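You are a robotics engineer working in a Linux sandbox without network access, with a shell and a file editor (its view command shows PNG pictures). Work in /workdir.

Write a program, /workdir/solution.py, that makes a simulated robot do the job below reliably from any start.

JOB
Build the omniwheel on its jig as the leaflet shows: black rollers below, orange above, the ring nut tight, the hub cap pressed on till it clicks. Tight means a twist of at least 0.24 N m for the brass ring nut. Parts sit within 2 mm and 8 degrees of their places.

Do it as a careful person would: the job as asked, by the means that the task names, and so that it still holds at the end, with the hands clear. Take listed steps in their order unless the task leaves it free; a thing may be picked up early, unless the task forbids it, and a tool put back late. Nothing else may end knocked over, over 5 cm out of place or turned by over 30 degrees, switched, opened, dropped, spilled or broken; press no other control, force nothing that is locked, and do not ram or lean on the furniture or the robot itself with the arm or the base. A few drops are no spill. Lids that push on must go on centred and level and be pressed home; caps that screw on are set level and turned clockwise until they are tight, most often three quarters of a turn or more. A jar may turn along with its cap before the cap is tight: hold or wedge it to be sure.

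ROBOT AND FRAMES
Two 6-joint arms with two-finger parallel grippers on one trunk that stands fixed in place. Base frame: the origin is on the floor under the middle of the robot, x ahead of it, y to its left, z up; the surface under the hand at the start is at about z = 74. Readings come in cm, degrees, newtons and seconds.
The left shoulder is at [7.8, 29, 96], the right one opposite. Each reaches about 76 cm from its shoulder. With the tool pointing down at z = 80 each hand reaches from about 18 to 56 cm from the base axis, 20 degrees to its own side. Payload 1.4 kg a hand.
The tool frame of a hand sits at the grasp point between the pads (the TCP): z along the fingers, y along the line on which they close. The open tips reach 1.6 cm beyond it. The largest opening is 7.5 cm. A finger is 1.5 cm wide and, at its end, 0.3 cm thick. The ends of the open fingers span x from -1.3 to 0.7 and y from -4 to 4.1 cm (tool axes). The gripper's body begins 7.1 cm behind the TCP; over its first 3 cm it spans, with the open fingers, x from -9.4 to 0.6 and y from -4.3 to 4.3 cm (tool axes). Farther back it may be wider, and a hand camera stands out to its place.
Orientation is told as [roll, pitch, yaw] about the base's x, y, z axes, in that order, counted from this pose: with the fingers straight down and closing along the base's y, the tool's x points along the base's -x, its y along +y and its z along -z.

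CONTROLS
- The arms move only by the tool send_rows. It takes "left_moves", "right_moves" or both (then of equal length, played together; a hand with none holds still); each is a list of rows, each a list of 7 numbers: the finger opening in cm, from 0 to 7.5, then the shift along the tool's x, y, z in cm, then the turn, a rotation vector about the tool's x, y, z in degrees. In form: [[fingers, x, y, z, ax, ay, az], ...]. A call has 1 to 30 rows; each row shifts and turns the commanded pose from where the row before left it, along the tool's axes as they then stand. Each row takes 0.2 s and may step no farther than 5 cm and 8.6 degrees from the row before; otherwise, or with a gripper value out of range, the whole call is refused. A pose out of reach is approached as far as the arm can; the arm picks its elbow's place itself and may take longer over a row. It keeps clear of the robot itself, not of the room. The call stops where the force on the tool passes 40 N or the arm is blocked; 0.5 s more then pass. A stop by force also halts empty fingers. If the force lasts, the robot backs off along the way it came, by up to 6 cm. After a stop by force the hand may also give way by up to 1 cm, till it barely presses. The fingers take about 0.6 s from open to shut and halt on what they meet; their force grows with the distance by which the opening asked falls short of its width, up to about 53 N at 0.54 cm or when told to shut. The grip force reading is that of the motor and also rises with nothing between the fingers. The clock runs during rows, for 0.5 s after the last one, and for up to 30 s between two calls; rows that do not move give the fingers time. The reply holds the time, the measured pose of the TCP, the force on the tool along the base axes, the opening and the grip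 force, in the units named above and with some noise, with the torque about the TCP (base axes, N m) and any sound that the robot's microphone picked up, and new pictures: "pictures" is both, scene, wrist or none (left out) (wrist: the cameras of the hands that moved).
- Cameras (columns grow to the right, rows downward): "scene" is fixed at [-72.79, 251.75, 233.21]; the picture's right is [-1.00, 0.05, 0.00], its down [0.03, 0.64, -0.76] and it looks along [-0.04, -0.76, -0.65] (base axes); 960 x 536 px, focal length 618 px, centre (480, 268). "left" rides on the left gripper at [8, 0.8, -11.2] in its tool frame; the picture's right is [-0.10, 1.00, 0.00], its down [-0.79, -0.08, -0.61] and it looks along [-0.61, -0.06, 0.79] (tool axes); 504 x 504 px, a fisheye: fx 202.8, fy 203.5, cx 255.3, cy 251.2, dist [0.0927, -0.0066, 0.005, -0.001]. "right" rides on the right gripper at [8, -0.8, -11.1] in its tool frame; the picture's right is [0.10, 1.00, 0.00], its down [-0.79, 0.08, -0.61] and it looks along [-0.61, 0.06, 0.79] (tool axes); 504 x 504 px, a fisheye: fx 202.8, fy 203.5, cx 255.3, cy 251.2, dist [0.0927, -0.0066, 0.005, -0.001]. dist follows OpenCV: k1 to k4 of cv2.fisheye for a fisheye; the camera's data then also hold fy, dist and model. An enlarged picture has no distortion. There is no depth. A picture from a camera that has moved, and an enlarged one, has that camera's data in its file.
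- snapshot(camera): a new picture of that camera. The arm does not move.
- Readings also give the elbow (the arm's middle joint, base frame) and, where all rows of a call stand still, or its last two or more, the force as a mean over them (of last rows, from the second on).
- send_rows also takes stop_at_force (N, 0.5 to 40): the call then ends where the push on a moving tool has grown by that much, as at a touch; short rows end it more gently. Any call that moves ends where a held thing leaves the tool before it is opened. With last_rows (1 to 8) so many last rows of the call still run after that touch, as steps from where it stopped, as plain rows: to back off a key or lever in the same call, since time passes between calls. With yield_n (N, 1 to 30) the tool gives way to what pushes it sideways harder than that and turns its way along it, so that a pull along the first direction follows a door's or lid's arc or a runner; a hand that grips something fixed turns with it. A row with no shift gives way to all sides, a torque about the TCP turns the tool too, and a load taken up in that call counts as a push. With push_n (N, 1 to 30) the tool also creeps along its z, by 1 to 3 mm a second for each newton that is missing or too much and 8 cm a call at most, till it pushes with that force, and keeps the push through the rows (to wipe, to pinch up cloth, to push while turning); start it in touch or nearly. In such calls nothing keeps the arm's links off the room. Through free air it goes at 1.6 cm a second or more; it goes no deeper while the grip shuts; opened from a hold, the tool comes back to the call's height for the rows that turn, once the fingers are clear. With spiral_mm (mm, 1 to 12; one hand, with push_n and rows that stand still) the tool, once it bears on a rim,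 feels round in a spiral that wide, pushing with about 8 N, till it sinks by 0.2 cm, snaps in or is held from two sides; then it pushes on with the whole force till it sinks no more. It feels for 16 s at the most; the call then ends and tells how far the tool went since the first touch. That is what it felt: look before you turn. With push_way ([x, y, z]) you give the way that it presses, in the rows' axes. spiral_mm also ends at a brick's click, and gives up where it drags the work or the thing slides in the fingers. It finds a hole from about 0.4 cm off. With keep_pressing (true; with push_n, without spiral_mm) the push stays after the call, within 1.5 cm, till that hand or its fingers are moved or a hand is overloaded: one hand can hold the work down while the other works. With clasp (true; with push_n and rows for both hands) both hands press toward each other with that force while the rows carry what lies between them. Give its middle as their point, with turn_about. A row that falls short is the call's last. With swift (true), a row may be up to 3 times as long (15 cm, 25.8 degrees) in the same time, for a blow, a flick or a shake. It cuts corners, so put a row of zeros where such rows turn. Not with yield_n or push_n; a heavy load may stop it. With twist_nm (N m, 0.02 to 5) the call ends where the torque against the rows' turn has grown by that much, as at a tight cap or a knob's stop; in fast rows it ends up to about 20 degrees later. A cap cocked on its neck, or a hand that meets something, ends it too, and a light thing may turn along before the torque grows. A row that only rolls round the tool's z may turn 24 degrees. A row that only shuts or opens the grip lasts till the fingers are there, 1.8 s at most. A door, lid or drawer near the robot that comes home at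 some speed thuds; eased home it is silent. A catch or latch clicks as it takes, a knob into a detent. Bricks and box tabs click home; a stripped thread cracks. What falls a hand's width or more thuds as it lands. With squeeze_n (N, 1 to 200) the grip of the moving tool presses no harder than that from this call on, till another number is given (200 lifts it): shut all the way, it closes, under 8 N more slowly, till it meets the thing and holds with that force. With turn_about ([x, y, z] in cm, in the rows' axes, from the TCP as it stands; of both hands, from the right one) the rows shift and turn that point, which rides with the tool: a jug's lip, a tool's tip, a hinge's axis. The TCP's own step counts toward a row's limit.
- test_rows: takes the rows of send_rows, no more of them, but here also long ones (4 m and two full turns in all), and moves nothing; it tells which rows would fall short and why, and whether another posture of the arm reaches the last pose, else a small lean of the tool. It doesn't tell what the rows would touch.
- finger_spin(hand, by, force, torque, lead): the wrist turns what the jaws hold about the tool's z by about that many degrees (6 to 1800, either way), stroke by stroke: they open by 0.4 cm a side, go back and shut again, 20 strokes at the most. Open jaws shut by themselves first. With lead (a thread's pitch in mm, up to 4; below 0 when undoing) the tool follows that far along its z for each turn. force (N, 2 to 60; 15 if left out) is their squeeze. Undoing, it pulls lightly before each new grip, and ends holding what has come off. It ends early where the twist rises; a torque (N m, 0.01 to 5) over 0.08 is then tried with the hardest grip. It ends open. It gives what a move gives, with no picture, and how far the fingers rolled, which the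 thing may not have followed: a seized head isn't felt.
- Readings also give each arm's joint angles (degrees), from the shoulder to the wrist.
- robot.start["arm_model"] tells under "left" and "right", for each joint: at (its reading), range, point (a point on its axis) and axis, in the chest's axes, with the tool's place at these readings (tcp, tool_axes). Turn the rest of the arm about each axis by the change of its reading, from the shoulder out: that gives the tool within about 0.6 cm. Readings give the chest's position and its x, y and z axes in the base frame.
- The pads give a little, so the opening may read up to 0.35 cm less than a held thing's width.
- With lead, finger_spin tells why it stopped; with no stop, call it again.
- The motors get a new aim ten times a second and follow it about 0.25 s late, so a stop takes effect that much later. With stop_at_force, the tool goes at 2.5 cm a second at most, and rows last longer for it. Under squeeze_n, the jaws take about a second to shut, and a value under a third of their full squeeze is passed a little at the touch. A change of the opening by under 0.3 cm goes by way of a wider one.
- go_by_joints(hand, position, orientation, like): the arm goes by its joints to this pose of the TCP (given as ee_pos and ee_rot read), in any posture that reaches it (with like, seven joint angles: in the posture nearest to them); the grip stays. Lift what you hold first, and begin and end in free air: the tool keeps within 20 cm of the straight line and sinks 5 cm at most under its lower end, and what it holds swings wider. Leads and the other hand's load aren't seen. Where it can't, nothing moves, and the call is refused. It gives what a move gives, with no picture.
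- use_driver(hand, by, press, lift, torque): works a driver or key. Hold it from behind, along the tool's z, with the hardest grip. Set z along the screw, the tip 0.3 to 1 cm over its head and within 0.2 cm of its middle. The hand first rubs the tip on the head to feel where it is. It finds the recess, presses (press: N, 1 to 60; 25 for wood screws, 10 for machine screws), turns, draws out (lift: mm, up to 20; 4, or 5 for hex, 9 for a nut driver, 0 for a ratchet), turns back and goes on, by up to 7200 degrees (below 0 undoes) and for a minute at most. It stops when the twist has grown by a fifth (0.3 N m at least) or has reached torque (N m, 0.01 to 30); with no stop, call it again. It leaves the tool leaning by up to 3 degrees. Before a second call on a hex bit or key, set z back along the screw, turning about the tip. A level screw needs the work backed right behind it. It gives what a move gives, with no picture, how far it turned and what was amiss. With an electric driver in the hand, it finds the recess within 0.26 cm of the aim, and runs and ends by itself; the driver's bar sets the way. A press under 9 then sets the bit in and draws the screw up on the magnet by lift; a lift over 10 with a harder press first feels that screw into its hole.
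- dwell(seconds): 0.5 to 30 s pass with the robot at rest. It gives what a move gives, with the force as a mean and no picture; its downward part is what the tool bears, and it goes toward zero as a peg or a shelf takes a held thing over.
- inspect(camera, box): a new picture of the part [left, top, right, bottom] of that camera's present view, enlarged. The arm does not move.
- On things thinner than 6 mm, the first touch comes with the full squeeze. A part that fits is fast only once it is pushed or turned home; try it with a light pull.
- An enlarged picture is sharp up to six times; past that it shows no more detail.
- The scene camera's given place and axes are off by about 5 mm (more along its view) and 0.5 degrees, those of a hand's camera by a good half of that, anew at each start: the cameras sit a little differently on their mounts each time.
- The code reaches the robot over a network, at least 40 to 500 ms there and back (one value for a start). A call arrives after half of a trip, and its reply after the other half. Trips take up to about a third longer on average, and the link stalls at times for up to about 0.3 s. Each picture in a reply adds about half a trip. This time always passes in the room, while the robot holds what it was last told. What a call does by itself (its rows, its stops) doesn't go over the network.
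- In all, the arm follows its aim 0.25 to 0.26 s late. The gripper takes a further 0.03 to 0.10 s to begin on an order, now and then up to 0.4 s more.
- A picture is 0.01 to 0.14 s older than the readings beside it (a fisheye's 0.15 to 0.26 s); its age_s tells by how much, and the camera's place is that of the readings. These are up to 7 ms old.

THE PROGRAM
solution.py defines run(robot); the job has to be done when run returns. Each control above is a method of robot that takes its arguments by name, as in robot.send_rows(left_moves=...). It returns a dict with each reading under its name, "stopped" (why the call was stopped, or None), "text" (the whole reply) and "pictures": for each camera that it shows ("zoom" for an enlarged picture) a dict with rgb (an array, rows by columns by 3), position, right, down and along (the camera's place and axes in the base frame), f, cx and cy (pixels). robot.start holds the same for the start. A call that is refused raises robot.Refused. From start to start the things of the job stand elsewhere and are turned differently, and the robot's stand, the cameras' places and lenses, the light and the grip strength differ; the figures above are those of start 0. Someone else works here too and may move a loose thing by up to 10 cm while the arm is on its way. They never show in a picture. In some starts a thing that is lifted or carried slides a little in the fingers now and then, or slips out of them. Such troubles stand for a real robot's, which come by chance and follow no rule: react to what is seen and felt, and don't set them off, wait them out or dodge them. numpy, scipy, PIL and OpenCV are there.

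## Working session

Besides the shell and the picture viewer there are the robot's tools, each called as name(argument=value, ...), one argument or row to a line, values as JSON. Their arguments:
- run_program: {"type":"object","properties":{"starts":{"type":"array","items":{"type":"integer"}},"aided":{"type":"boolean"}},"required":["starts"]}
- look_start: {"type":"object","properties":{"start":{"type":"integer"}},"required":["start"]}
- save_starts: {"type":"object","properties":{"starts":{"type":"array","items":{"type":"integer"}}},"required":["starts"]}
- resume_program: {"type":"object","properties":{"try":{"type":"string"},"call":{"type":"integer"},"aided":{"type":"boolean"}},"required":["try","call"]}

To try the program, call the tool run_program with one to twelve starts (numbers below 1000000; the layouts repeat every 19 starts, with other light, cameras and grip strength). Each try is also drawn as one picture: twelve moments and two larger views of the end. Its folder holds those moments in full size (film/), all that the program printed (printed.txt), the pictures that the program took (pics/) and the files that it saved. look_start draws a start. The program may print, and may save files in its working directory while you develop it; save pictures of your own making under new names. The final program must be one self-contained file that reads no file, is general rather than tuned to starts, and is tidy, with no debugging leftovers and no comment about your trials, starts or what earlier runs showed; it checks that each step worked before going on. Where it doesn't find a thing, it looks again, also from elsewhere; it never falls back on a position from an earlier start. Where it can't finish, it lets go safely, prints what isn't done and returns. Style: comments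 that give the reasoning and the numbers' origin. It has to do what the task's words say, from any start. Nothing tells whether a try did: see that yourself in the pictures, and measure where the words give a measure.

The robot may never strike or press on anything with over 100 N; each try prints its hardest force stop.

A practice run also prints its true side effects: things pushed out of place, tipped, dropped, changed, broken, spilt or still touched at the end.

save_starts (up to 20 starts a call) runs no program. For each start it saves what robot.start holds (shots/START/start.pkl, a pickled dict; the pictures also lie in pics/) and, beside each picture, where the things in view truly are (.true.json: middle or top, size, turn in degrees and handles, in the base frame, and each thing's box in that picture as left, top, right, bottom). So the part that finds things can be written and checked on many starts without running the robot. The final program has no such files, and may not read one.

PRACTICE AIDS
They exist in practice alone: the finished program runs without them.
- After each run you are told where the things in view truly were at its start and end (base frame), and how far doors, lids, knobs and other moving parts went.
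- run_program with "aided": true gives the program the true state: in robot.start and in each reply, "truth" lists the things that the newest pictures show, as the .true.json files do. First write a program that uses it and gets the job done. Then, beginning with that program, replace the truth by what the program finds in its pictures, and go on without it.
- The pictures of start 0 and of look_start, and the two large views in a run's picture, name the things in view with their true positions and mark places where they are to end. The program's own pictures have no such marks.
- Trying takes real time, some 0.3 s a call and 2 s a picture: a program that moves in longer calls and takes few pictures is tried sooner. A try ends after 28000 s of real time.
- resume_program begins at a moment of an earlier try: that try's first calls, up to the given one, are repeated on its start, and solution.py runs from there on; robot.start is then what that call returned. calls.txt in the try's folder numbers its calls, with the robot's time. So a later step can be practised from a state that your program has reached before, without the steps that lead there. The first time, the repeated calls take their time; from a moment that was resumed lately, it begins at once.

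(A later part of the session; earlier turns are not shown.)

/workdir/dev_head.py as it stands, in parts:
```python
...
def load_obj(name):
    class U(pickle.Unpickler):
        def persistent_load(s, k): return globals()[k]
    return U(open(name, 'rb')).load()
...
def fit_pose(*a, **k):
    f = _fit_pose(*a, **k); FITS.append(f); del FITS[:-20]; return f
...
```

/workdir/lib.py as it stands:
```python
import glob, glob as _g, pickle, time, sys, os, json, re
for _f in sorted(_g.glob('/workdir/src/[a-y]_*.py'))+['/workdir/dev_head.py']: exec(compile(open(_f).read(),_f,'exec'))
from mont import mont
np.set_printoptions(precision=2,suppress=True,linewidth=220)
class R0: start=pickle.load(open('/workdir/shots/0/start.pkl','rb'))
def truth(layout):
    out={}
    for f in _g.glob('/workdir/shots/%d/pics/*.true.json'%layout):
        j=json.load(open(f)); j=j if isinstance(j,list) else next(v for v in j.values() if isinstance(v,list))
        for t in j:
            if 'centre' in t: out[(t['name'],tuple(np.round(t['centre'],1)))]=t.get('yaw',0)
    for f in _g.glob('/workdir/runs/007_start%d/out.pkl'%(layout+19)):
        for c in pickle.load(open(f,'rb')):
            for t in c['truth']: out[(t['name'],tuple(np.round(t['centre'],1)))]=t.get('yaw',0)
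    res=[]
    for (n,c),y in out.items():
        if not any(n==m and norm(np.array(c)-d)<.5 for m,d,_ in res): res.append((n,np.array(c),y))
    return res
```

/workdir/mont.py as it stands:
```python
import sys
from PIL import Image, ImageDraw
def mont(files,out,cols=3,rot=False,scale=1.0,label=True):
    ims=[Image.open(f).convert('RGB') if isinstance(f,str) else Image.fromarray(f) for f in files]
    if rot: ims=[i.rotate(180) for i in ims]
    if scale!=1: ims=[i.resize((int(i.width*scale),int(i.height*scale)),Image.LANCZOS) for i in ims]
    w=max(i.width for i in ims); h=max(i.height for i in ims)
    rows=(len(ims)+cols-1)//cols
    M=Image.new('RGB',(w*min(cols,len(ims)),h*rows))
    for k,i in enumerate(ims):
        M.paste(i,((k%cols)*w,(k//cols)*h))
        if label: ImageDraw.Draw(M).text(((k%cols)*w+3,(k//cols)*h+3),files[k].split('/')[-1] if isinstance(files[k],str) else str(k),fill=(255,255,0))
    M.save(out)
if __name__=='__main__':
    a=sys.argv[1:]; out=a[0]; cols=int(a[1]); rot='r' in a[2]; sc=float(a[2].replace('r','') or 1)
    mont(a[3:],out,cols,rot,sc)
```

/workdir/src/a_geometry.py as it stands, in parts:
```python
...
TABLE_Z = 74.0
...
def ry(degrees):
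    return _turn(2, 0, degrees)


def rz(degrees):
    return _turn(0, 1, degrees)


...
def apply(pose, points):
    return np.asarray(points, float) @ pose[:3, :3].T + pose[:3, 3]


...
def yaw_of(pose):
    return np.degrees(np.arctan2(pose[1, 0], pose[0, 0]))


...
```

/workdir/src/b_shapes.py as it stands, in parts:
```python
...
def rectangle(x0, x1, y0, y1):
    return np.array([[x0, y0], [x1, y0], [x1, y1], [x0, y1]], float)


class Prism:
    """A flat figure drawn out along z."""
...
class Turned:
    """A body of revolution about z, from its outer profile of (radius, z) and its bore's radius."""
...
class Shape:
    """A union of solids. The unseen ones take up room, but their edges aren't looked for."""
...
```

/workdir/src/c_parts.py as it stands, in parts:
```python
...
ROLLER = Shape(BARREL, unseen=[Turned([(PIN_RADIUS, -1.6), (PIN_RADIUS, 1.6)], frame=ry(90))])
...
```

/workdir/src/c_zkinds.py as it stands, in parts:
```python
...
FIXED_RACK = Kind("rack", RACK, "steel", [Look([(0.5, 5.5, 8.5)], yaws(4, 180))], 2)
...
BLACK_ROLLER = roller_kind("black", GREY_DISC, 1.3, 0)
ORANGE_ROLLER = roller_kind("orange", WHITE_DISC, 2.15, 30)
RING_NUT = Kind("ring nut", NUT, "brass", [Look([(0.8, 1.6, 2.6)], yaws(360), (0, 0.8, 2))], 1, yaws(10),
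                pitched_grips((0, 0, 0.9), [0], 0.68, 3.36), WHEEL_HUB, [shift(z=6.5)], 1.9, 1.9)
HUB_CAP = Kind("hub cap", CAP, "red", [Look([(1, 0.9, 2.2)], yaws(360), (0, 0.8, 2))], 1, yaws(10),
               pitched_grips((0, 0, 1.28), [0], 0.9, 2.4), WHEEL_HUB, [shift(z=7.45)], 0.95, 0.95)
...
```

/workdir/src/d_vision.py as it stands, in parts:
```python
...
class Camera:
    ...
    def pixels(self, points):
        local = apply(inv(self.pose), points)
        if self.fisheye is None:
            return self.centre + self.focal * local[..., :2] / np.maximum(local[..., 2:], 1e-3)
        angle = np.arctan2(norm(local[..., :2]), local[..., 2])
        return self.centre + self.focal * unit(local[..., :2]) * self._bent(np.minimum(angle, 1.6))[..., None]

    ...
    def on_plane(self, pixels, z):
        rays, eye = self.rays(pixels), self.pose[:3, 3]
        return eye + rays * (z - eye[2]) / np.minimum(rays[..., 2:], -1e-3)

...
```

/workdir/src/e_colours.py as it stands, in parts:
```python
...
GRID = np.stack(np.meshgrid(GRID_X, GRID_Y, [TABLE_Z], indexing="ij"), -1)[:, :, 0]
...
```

run_program(
  starts=[0,13,15,4],
)

```text
start 0: the program ran to its end; ended at 114 s after 78 calls; force stops 0; side effects: none; picture: runs/017_start0/film.png
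truly, at the start (base frame, cm): wheel hub middle [60.4, 8.2, 78.2], turned -154.0 degrees; grey lower disc middle [74.6, 32.0, 74.6], turned -1.0 degrees; white middle disc middle [60.3, 24.7, 75.1], turned 103.0 degrees; blue top disc middle [60.0, -1.3, 75.3], turned -87.0 degrees; black barrel roller middle [35.8, 6.2, 75.0], turned 169.0 degrees; black barrel roller middle [59.1, 36.0, 75.0], turned -117.0 degrees; black barrel roller middle [52.9, 11.5, 75.8], turned -1.0 degrees; black barrel roller middle [58.8, 15.4, 75.0], turned 119.0 degrees; black barrel roller middle [57.5, 41.9, 75.0], turned -35.0 degrees; orange barrel roller middle [70.1, -1.9, 75.0], turned -172.0 degrees; orange barrel roller middle [51.3, -28.9, 75.0], turned 74.0 degrees; orange barrel roller middle [57.0, -17.2, 75.0], turned -19.0 degrees; orange barrel roller middle [33.8, -14.8, 75.0], turned -138.0 degrees; orange barrel roller middle [59.0, -27.6, 75.0], turned 57.0 degrees; orange barrel roller middle [38.8, 10.9, 75.0], turned -120.0 degrees; brass ring nut middle [50.1, -19.3, 74.4], turned -64.0 degrees
truly, at the end (base frame, cm): wheel hub middle [60.4, 8.2, 78.2], turned -154.0 degrees; grey lower disc middle [74.6, 32.0, 74.6], turned -1.0 degrees; white middle disc middle [60.3, 24.7, 75.1], turned 103.0 degrees; blue top disc middle [60.0, -1.3, 75.3], turned -87.0 degrees; black barrel roller middle [59.1, 36.0, 75.0], turned -117.0 degrees; black barrel roller middle [52.9, 11.5, 75.8], turned -1.0 degrees; black barrel roller middle [58.8, 15.4, 75.0], turned 119.0 degrees; black barrel roller middle [46.3, -0.6, 75.0], turned -13.0 degrees; black barrel roller middle [57.5, 41.9, 75.0], turned -35.0 degrees; orange barrel roller middle [70.1, -1.9, 75.0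], turned -172.0 degrees; orange barrel roller middle [51.3, -28.9, 75.0], turned 74.0 degrees; orange barrel roller middle [57.0, -17.2, 75.0], turned -19.0 degrees; orange barrel roller middle [33.8, -14.8, 75.0], turned -138.0 degrees; orange barrel roller middle [59.0, -27.6, 75.0], turned 57.0 degrees; brass ring nut middle [50.1, -19.3, 74.4], turned -64.0 degrees; red hub cap middle [32.3, -4.6, 74.6], turned 111.0 degrees
[]

start 13: the program ran to its end; ended at 104 s after 72 calls; force stops 0; side effects: none; picture: runs/017_start13/film.png
truly, at the start (base frame, cm): wheel hub middle [36.8, 13.4, 78.2], turned -46.0 degrees; grey lower disc middle [61.7, 38.0, 74.6], turned -160.0 degrees; white middle disc middle [59.5, 16.0, 75.1], turned 5.0 degrees; blue top disc middle [60.4, -3.3, 75.3], turned -81.0 degrees; black barrel roller middle [30.1, 15.2, 75.0], turned 131.0 degrees; black barrel roller middle [40.0, 22.3, 75.0], turned 101.0 degrees; black barrel roller middle [44.4, 19.6, 75.0], turned -86.0 degrees; black barrel roller middle [38.6, 27.7, 75.0], turned 27.0 degrees; black barrel roller middle [39.1, -2.0, 75.0], turned 83.0 degrees; black barrel roller middle [80.6, 30.2, 75.0], turned 126.0 degrees; orange barrel roller middle [69.3, 7.4, 75.0], turned -131.0 degrees; orange barrel roller middle [41.4, 5.9, 75.0], turned -80.0 degrees; orange barrel roller middle [70.7, -0.7, 75.0], turned 117.0 degrees; orange barrel roller middle [47.9, -14.1, 76.0], turned -44.0 degrees; orange barrel roller middle [39.3, -19.8, 75.0], turned -78.0 degrees; orange barrel roller middle [38.2, -7.6, 75.0], turned -67.0 degrees
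truly, at the end (base frame, cm): wheel hub middle [36.8, 13.4, 78.2], turned -46.0 degrees; grey lower disc middle [61.7, 38.0, 74.6], turned -160.0 degrees; white middle disc middle [59.5, 16.0, 75.1], turned 5.0 degrees; blue top disc middle [60.4, -3.3, 75.3], turned -81.0 degrees; black barrel roller middle [30.1, 15.2, 75.0], turned 131.0 degrees; black barrel roller middle [40.0, 22.3, 75.0], turned 101.0 degrees; black barrel roller middle [44.4, 19.6, 75.0], turned -86.0 degrees; black barrel roller middle [38.6, 27.7, 75.0], turned 27.0 degrees; black barrel roller middle [39.1, -2.0, 75.0], turned 83.0 degrees; black barrel roller middle [80.6, 30.2, 75.0], turned 126.0 degrees; orange barrel roller middle [69.3, 7.4, 75.0], turned -131.0 degrees; orange barrel roller middle [41.4, 5.9, 75.0], turned -80.0 degrees; orange barrel roller middle [70.7, -0.7, 75.0], turned 117.0 degrees; orange barrel roller middle [47.9, -14.1, 76.0], turned -44.0 degrees; orange barrel roller middle [39.3, -19.8, 75.0], turned -78.0 degrees; orange barrel roller middle [38.2, -7.6, 75.0], turned -67.0 degrees
[]

start 15: the program ran to its end; ended at 112 s after 79 calls; force stops 0; side effects: none; picture: runs/017_start15/film.png
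truly, at the start (base frame, cm): wheel hub middle [33.6, 23.0, 78.2], turned -96.0 degrees; grey lower disc middle [65.9, 34.4, 74.6], turned 71.0 degrees; white middle disc middle [65.9, 18.9, 75.1], turned -161.0 degrees; blue top disc middle [59.4, -12.5, 75.3], turned 47.0 degrees; black barrel roller middle [30.0, 29.1, 75.0], turned 142.0 degrees; black barrel roller middle [54.9, 12.8, 75.0], turned -31.0 degrees; black barrel roller middle [68.6, -2.1, 75.0], turned 146.0 degrees; black barrel roller middle [38.8, 32.2, 75.0], turned 99.0 degrees; black barrel roller middle [36.5, 3.8, 75.0], turned -17.0 degrees; black barrel roller middle [31.4, 4.2, 75.0], turned 10.0 degrees; orange barrel roller middle [52.2, -32.6, 75.0], turned 103.0 degrees; orange barrel roller middle [59.7, -23.9, 75.0], turned 115.0 degrees; orange barrel roller middle [57.2, 7.3, 75.0], turned 121.0 degrees; orange barrel roller middle [54.1, -23.0, 75.0], turned 20.0 degrees; orange barrel roller middle [26.7, -3.4, 75.9], turned -91.0 degrees; orange barrel roller middle [38.7, 9.4, 75.0], turned 66.0 degrees
truly, at the end (base frame, cm): wheel hub middle [33.6, 23.0, 78.2], turned -96.0 degrees; grey lower disc middle [65.9, 34.4, 74.6], turned 71.0 degrees; white middle disc middle [65.9, 18.9, 75.1], turned -161.0 degrees; blue top disc middle [59.4, -12.5, 75.3], turned 47.0 degrees; black barrel roller middle [54.9, 12.8, 75.0], turned -31.0 degrees; black barrel roller middle [68.6, -2.1, 75.0], turned 146.0 degrees; black barrel roller middle [38.8, 32.2, 75.0], turned 99.0 degrees; black barrel roller middle [36.5, 3.8, 75.0], turned -17.0 degrees; orange barrel roller middle [52.2, -32.6, 75.0], turned 103.0 degrees; orange barrel roller middle [59.7, -23.9, 75.0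], turned 115.0 degrees; orange barrel roller middle [57.2, 7.3, 75.0], turned 121.0 degrees; orange barrel roller middle [54.1, -23.0, 75.0], turned 20.0 degrees; orange barrel roller middle [26.7, -3.4, 75.9], turned -91.0 degrees; brass ring nut middle [26.5, -2.1, 74.4], turned 178.0 degrees; red hub cap middle [49.9, -27.8, 74.6], turned -7.0 degrees; orange ball middle [49.0, 39.0, 76.5], turned -90.0 degrees
[('ring ', 0)]

start 4: the program ran to its end; ended at 100 s after 74 calls; force stops 0; side effects: none; picture: runs/017_start4/film.png
truly, at the start (base frame, cm): wheel hub middle [63.7, -18.9, 78.2], turned -167.0 degrees; grey lower disc middle [69.9, 31.8, 74.6], turned -137.0 degrees; white middle disc middle [62.9, 14.6, 75.1], turned -83.0 degrees; blue top disc middle [64.3, -4.7, 75.3], turned -98.0 degrees; black barrel roller middle [37.0, 24.1, 75.0], turned 28.0 degrees; black barrel roller middle [56.1, 4.2, 75.0], turned -118.0 degrees; black barrel roller middle [36.8, 7.9, 75.0], turned -77.0 degrees; black barrel roller middle [45.1, 20.0, 75.4], turned -83.0 degrees; black barrel roller middle [39.1, 14.3, 75.0], turned -56.0 degrees; black barrel roller middle [39.3, -1.9, 75.0], turned 83.0 degrees; orange barrel roller middle [33.0, -4.4, 75.0], turned -1.0 degrees; orange barrel roller middle [57.6, -26.7, 75.0], turned 15.0 degrees; orange barrel roller middle [32.0, -22.8, 75.0], turned 126.0 degrees; orange barrel roller middle [44.7, -3.3, 75.8], turned 61.0 degrees; orange barrel roller middle [53.2, -32.0, 75.0], turned -17.0 degrees; orange barrel roller middle [39.9, -8.8, 75.0], turned -31.0 degrees
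truly, at the end (base frame, cm): wheel hub middle [63.7, -18.9, 78.2], turned -167.0 degrees; grey lower disc middle [69.9, 31.8, 74.6], turned -137.0 degrees; white middle disc middle [62.9, 14.6, 75.1], turned -83.0 degrees; blue top disc middle [64.3, -4.7, 75.3], turned -98.0 degrees; black barrel roller middle [37.0, 24.1, 75.0], turned 28.0 degrees; black barrel roller middle [56.1, 4.2, 75.0], turned -118.0 degrees; black barrel roller middle [45.1, 20.0, 75.4], turned -83.0 degrees; black barrel roller middle [39.1, 14.3, 75.0], turned -56.0 degrees; black barrel roller middle [39.3, -1.9, 75.0], turned 83.0 degrees; orange barrel roller middle [33.0, -4.4, 75.0], turned -1.0 degrees; orange barrel roller middle [57.6, -26.7, 75.0], turned 15.0 degrees; orange barrel roller middle [32.0, -22.8, 75.0], turned 126.0 degrees; orange barrel roller middle [44.7, -3.3, 75.8], turned 61.0 degrees; orange barrel roller middle [53.2, -32.0, 75.0], turned -17.0 degrees; orange barrel roller middle [39.9, -8.8, 75.0], turned -31.0 degrees; brass ring nut middle [41.1, -36.9, 74.4], turned 140.0 degrees
[]
```

```bash
cd /workdir && cut -c1-190 runs/017_start15/notes.txt; grep -h "NO\|END" runs/017_start{0,4,13}/notes.txt | cut -c1-190
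cat > t2.py <<'EOF'
from lib import *
ims=[]
for d in sys.argv[1:]:
    c=load_obj(sorted(glob.glob(d+'/state*.pkl'))[0])
    im=cv2.applyColorMap(np.uint8(c.clutter*17),cv2.COLORMAP_VIRIDIS)[...,::-1]; im=cv2.resize(im,None,fx=3,fy=3,interpolation=0).copy()
    for t in c.things:
        p=apply(t.pose,t.kind.shape.edges[:,:3]); u=((p[:,:2]-GRID[0,0,:2])*6+1.5).astype(int); im[u[:,0],u[:,1]]=(255,100,100)
    ims.append(im[::-1,::-1].copy())
mont(ims,'my/a.png',2)
EOF
python t2.py runs/017*
```

```text
[3 4] mount left True 0.83 [-0.35 -0.35  0.53  0.15  0.37  0.12]
[6 7]   learn left 1 miss [ 0.    0.   -0.72  0.42  2.72 -0.01] left [ 0.   -0.    0.    0.    0.01 -0.  ] d4 -2.57
[9 9]   learn left 2 miss [-0.11 -0.02  0.06 -0.    0.41  0.13] left [-0.04  0.01  0.05  0.04  0.16  0.05] d4 -2.83
[12 12]   learn left 3 miss [ 0.27 -0.06  0.    0.03 -0.3  -0.09] left [ 0.03 -0.03 -0.02 -0.01 -0.16 -0.07] d4 -2.82
[18 20]   learn left 4 miss [-0.13 -0.   -0.08  0.28  0.19  0.06] left [-0.05  0.   -0.01  0.16  0.05  0.05] d4 -2.79
[20 23]   learn left 5 miss [ 0.11  0.24 -0.09  0.03 -0.19  0.32] left [ 0.05  0.12 -0.05 -0.09 -0.17  0.24] d4 -2.79
[23 30] mount right True 0.82 [ 0.29  0.24 -0.22  0.08  0.17  0.03]
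[26 33]   learn right 1 miss [ 0.93 -0.64 -0.17 -1.14 -1.42  2.44] left [ 0.   -0.   -0.    0.01 -0.01  0.01] d4 0.85
[29 36]   learn right 2 miss [ 0.1   0.19 -0.04  0.14  0.04 -0.15] left [ 0.04  0.01 -0.03 -0.01 -0.06 -0.06] d4 0.82
[36 44]   learn right 3 miss [-0.02 -0.19  0.1  -0.11  0.03 -0.07] left [-0.01 -0.03  0.05 -0.01  0.05 -0.07] d4 0.79
[38 47]   learn right 4 miss [-0.01 -0.27 -0.09  0.18 -0.16 -0.23] left [-0.01 -0.14 -0.01  0.23 -0.13 -0.16] d4 0.58
[40 50]   learn right 5 miss [-0.24  0.13  0.1  -0.28 -0.02  0.3 ] left [-0.12  0.06  0.08 -0.24 -0.1   0.21] d4 0.53
[42 54]  measure rack right [ 47. -13.  74.] OK [ 47.04 -13.41  74.  ] tilt 0.23 sup [0.49 0.49 0.45 0.45] col 0.98 186
[43 54]  measure blue disc right [ 58.5 -12.   74. ] OK [ 58.49 -11.87  74.05] tilt 0.21 sup [0.74 0.74 0.74 0.73] col 1.0 168
[45 59]  measure ring nut right [25.5 -1.5 74. ] NO [25.46 -1.55 74.16] tilt 0.75 sup [0.4  0.39] col 0.59 236
[47 62]  measure hub cap right [ 49. -27.  74.] OK [ 48.93 -27.14  73.95] tilt 0.17 sup [0.82 0.82] col 0.99 271
[48 62]  measure orange roller right [ 59.  -23.5  74. ] OK [ 58.93 -23.11  74.83] tilt 0.07 sup [0.64 0.65 0.63 0.59] col 0.97 241
[49 62]  measure orange roller right [ 53.  -22.5  74. ] OK [ 53.2  -22.29  74.84] tilt 0.32 sup [0.76 0.76 0.63 0.72] col 0.97 236
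[50 62]  measure orange roller right [ 51.5 -32.   74. ] OK [ 51.4  -31.93  74.82] tilt 0.1 sup [0.67 0.68 0.68 0.62] col 0.97 237
[52 67]  measure orange roller right [26.  -3.  74.8] OK [25.82 -2.67 75.55] tilt 4.43 sup [0.7  0.7  0.71 0.59] col 0.98 241
[54 71]  measure black roller right [67.5 -1.5 74. ] OK [67.76 -1.21 74.81] tilt 0.21 sup [0.63 0.63 0.23 0.6 ] col 0.99 243
[56 75]  measure black roller right [ 55. -42.  74.] NO [ 55.61 -41.66  74.95] tilt 0.62 sup [0.23 0.23 0.2  0.23] col 0.96 227
[59 81]  measure rack left [47.  24.5 74. ] OK [46.67 24.61 74.82] tilt 3.43 sup [0.52 0.52 0.53 0.45] col 0.98 186
[60 81]  measure white disc left [64.5 19.5 74. ] OK [64.9  19.71 74.19] tilt 0.3 sup [0.66 0.66 0.66 0.65] col 0.76 217
[62 85]  measure grey disc left [65. 35. 74.] OK [64.87 35.29 74.15] tilt 0.19 sup [0.64 0.64 0.64 0.63] col 0.82 188
[64 89]  measure hub left [32.5 23.5 74. ] OK [32.59 23.68 74.04] tilt 0.05 sup [0.62 0.62 0.62 0.64] col 0.82 65
[66 92]  measure orange roller left [56.  8. 74.] OK [56.32  7.93 74.88] tilt 0.2 sup [0.74 0.74 0.64 0.71] col 0.97 243
[68 95]  measure orange roller left [37.5 10.  74. ] OK [37.66  9.95 74.93] tilt 0.4 sup [0.67 0.66 0.67 0.66] col 0.96 233
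[70 97]  measure black roller left [54.  13.5 74. ] OK [54.03 13.5  74.84] tilt 0.24 sup [0.73 0.72 0.19 0.69] col 0.87 239
[72 100]  measure black roller left [35.5  4.5 74. ] OK [35.54  4.27 74.81] tilt 0.21 sup [0.71 0.72 0.37 0.66] col 0.77 242
[73 100]  measure black roller left [30.5  5.  74. ] OK [30.36  4.72 74.85] tilt 0.13 sup [0.6  0.6  0.61 0.53] col 0.69 237
[75 104]  measure black roller left [29.  29.5 74. ] OK [29.05 29.84 74.83] tilt 0.21 sup [0.7  0.7  0.71 0.66] col 0.94 241
[77 108]  measure black roller left [79.5  8.5 76. ] NO [83.91  6.22 75.03] tilt 0.14 sup [0.25 0.25 0.26 0.27] col 0.04 242
[79 112]  measure black roller left [37.5 33.  74. ] OK [37.83 33.12 74.91] tilt 0.03 sup [0.63 0.63 0.6  0.6 ] col 0.82 220
[79 112] END real 149 wait 130
[72 98]  measure black roller left [77.   7.5 76. ] NO [77.65  6.19 78.06] tilt 8.11 sup [0.19 0.32 0.39 0.19] col 0.38 229
[75 107]  measure black roller right [ 57.  -37.5  74. ] NO [ 58.47 -37.13  75.01] tilt 0.0 sup [0.2  0.16 0.17 0.22] col 1.0 242
[78 114] END real 147 wait 128
[63 87]  measure rack left [64.5 14.  74. ] NO [61.65 12.74 74.  ] tilt 0.04 sup [0.08 0.06 0.06 0.1 ] col 0.43 185
[74 98] END real 135 wait 117
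[72 103] END real 141 wait 124
```

View /workdir/my/a.png

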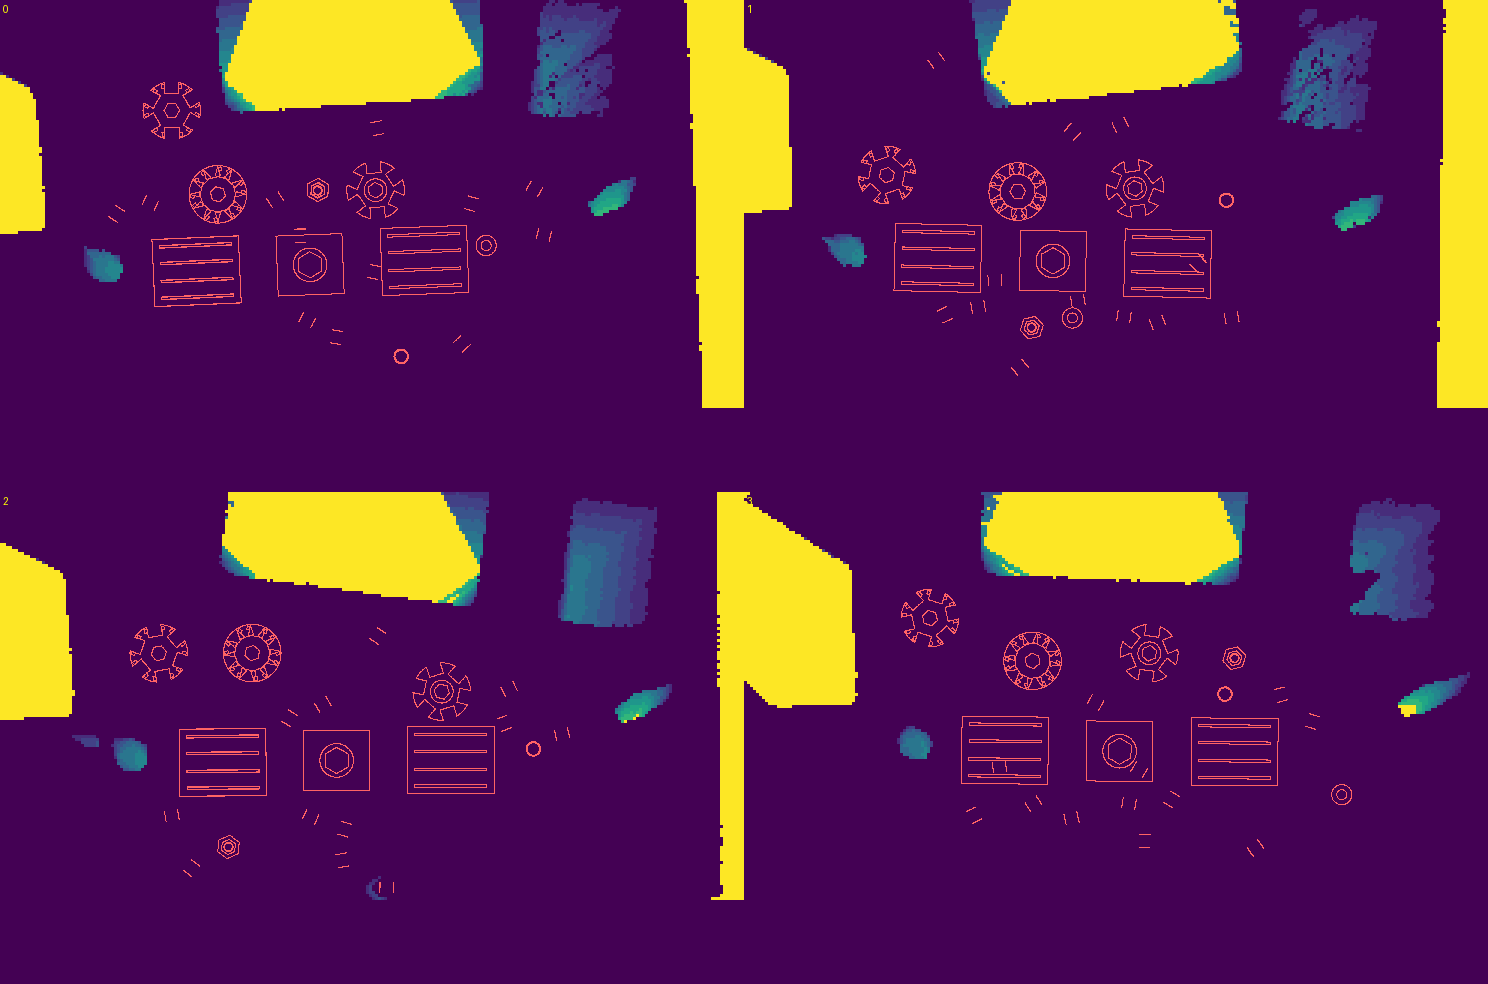

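```bash
cd /workdir && cat > t3.py <<'EOF'
from lib import *
from scipy.optimize import minimize
M=[load_obj(f) for f in sorted(glob.glob('runs/017*/m*.pkl'))]
def run(kinds,make,p0,step,z0,n=14):
    D=[(v,o,b.pose) for mat,v,k,l,p,o,b in M if k in kinds and b.support>.42][:n]
    def ev(p,upd=False):
        sh=make(*p); S=[]
        for i,(v,o,T) in enumerate(D):
            L=rz(yaw_of(T)); L[:3,3]=v.on_plane(v.pixels(T[:3,3]),TABLE_Z+z0(p))
            f=fit_pose(v,sh,L,[1,1,.03,.3,.3,10],o,.2); S.append(f.support)
        return np.mean(S)
    p=np.array(p0,float); step=np.array(step,float); best=ev(p); print('start',best)
    for it in range(3):
        for i in range(len(p)):
            for s in (1,-1):
                while True:
                    q=p.copy(); q[i]+=s*step[i]; e=ev(q)
                    if e>best: p,best=q,e
                    else: break
        step/=2
    print([k.name for k in kinds],len(D),np.round(p,3).tolist(),best,flush=True)
rol=lambda r,d,h: Shape(Turned([(r-d*(z/h)**2,z) for z in np.linspace(-h,h,12)],frame=ry(90)),unseen=[ROLLER.solids[1]])
if sys.argv[1]=='a':
    run([ORANGE_ROLLER],rol,[1,.13,1.1],[.02,.02,.02],lambda p:p[0])
    run([BLACK_ROLLER],rol,[1,.13,1.1],[.02,.02,.02],lambda p:p[0])
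    run([RING_NUT],lambda r,h,b:Shape(Turned([(r,0),(r,h)],b)),[1.68,.9,.835],[.02,.04,.02],lambda p:0)
    run([HUB_CAP],lambda r,h,r2,d:Shape(Turned([(r,0),(r,h-d),(r2,h)])),[1.2,1.28,1.04,.18],[.02,.04,.04,.04],lambda p:0)
else:
    run([FIXED_RACK],lambda a,b,h,x1,x2,w,l,t:Shape(Prism([rectangle(-a,a,-b,b)],0,h),*[Prism([rectangle(x-w,x+w,-l,l)],h,t) for x in (-x2,-x1,x1,x2)]),[5.6,7.2,.4,1.5,4.3,.2,6,1.1],[.1,.1,.1,.1,.1,.05,.2,.1],lambda p:0,6)
EOF
export OMP_NUM_THREADS=1; (timeout 500 python t3.py a & timeout 500 python t3.py b; wait)
python mont.py my/a.png 4 0.8 runs/017_start15/o042* runs/017_start15/o045* runs/017_start15/o052* runs/017_start15/o059* runs/017_start15/o064* runs/017_start15/o066* runs/017_start15/o070* runs/017_start0/o072*
```

```text
start 0.6258013894900305
['orange roller'] 14 [1.01, 0.15, 1.08] 0.6651302393453634
start 0.5933224998060526
['black roller'] 14 [1.01, 0.14, 1.07] 0.6909609655914356
start 0.7191350360086979
['ring nut'] 3 [1.685, 0.9, 0.835] 0.7327143558278815
start 0.7105372273480117
['hub cap'] 4 [1.195, 1.21, 1.06, 0.17] 0.7834571460365545
start 0.4427343457942383
['rack'] 6 [5.55, 7.15, 0.575, 1.525, 4.3, 0.15, 6.0, 1.0] 0.5668035236954161
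```

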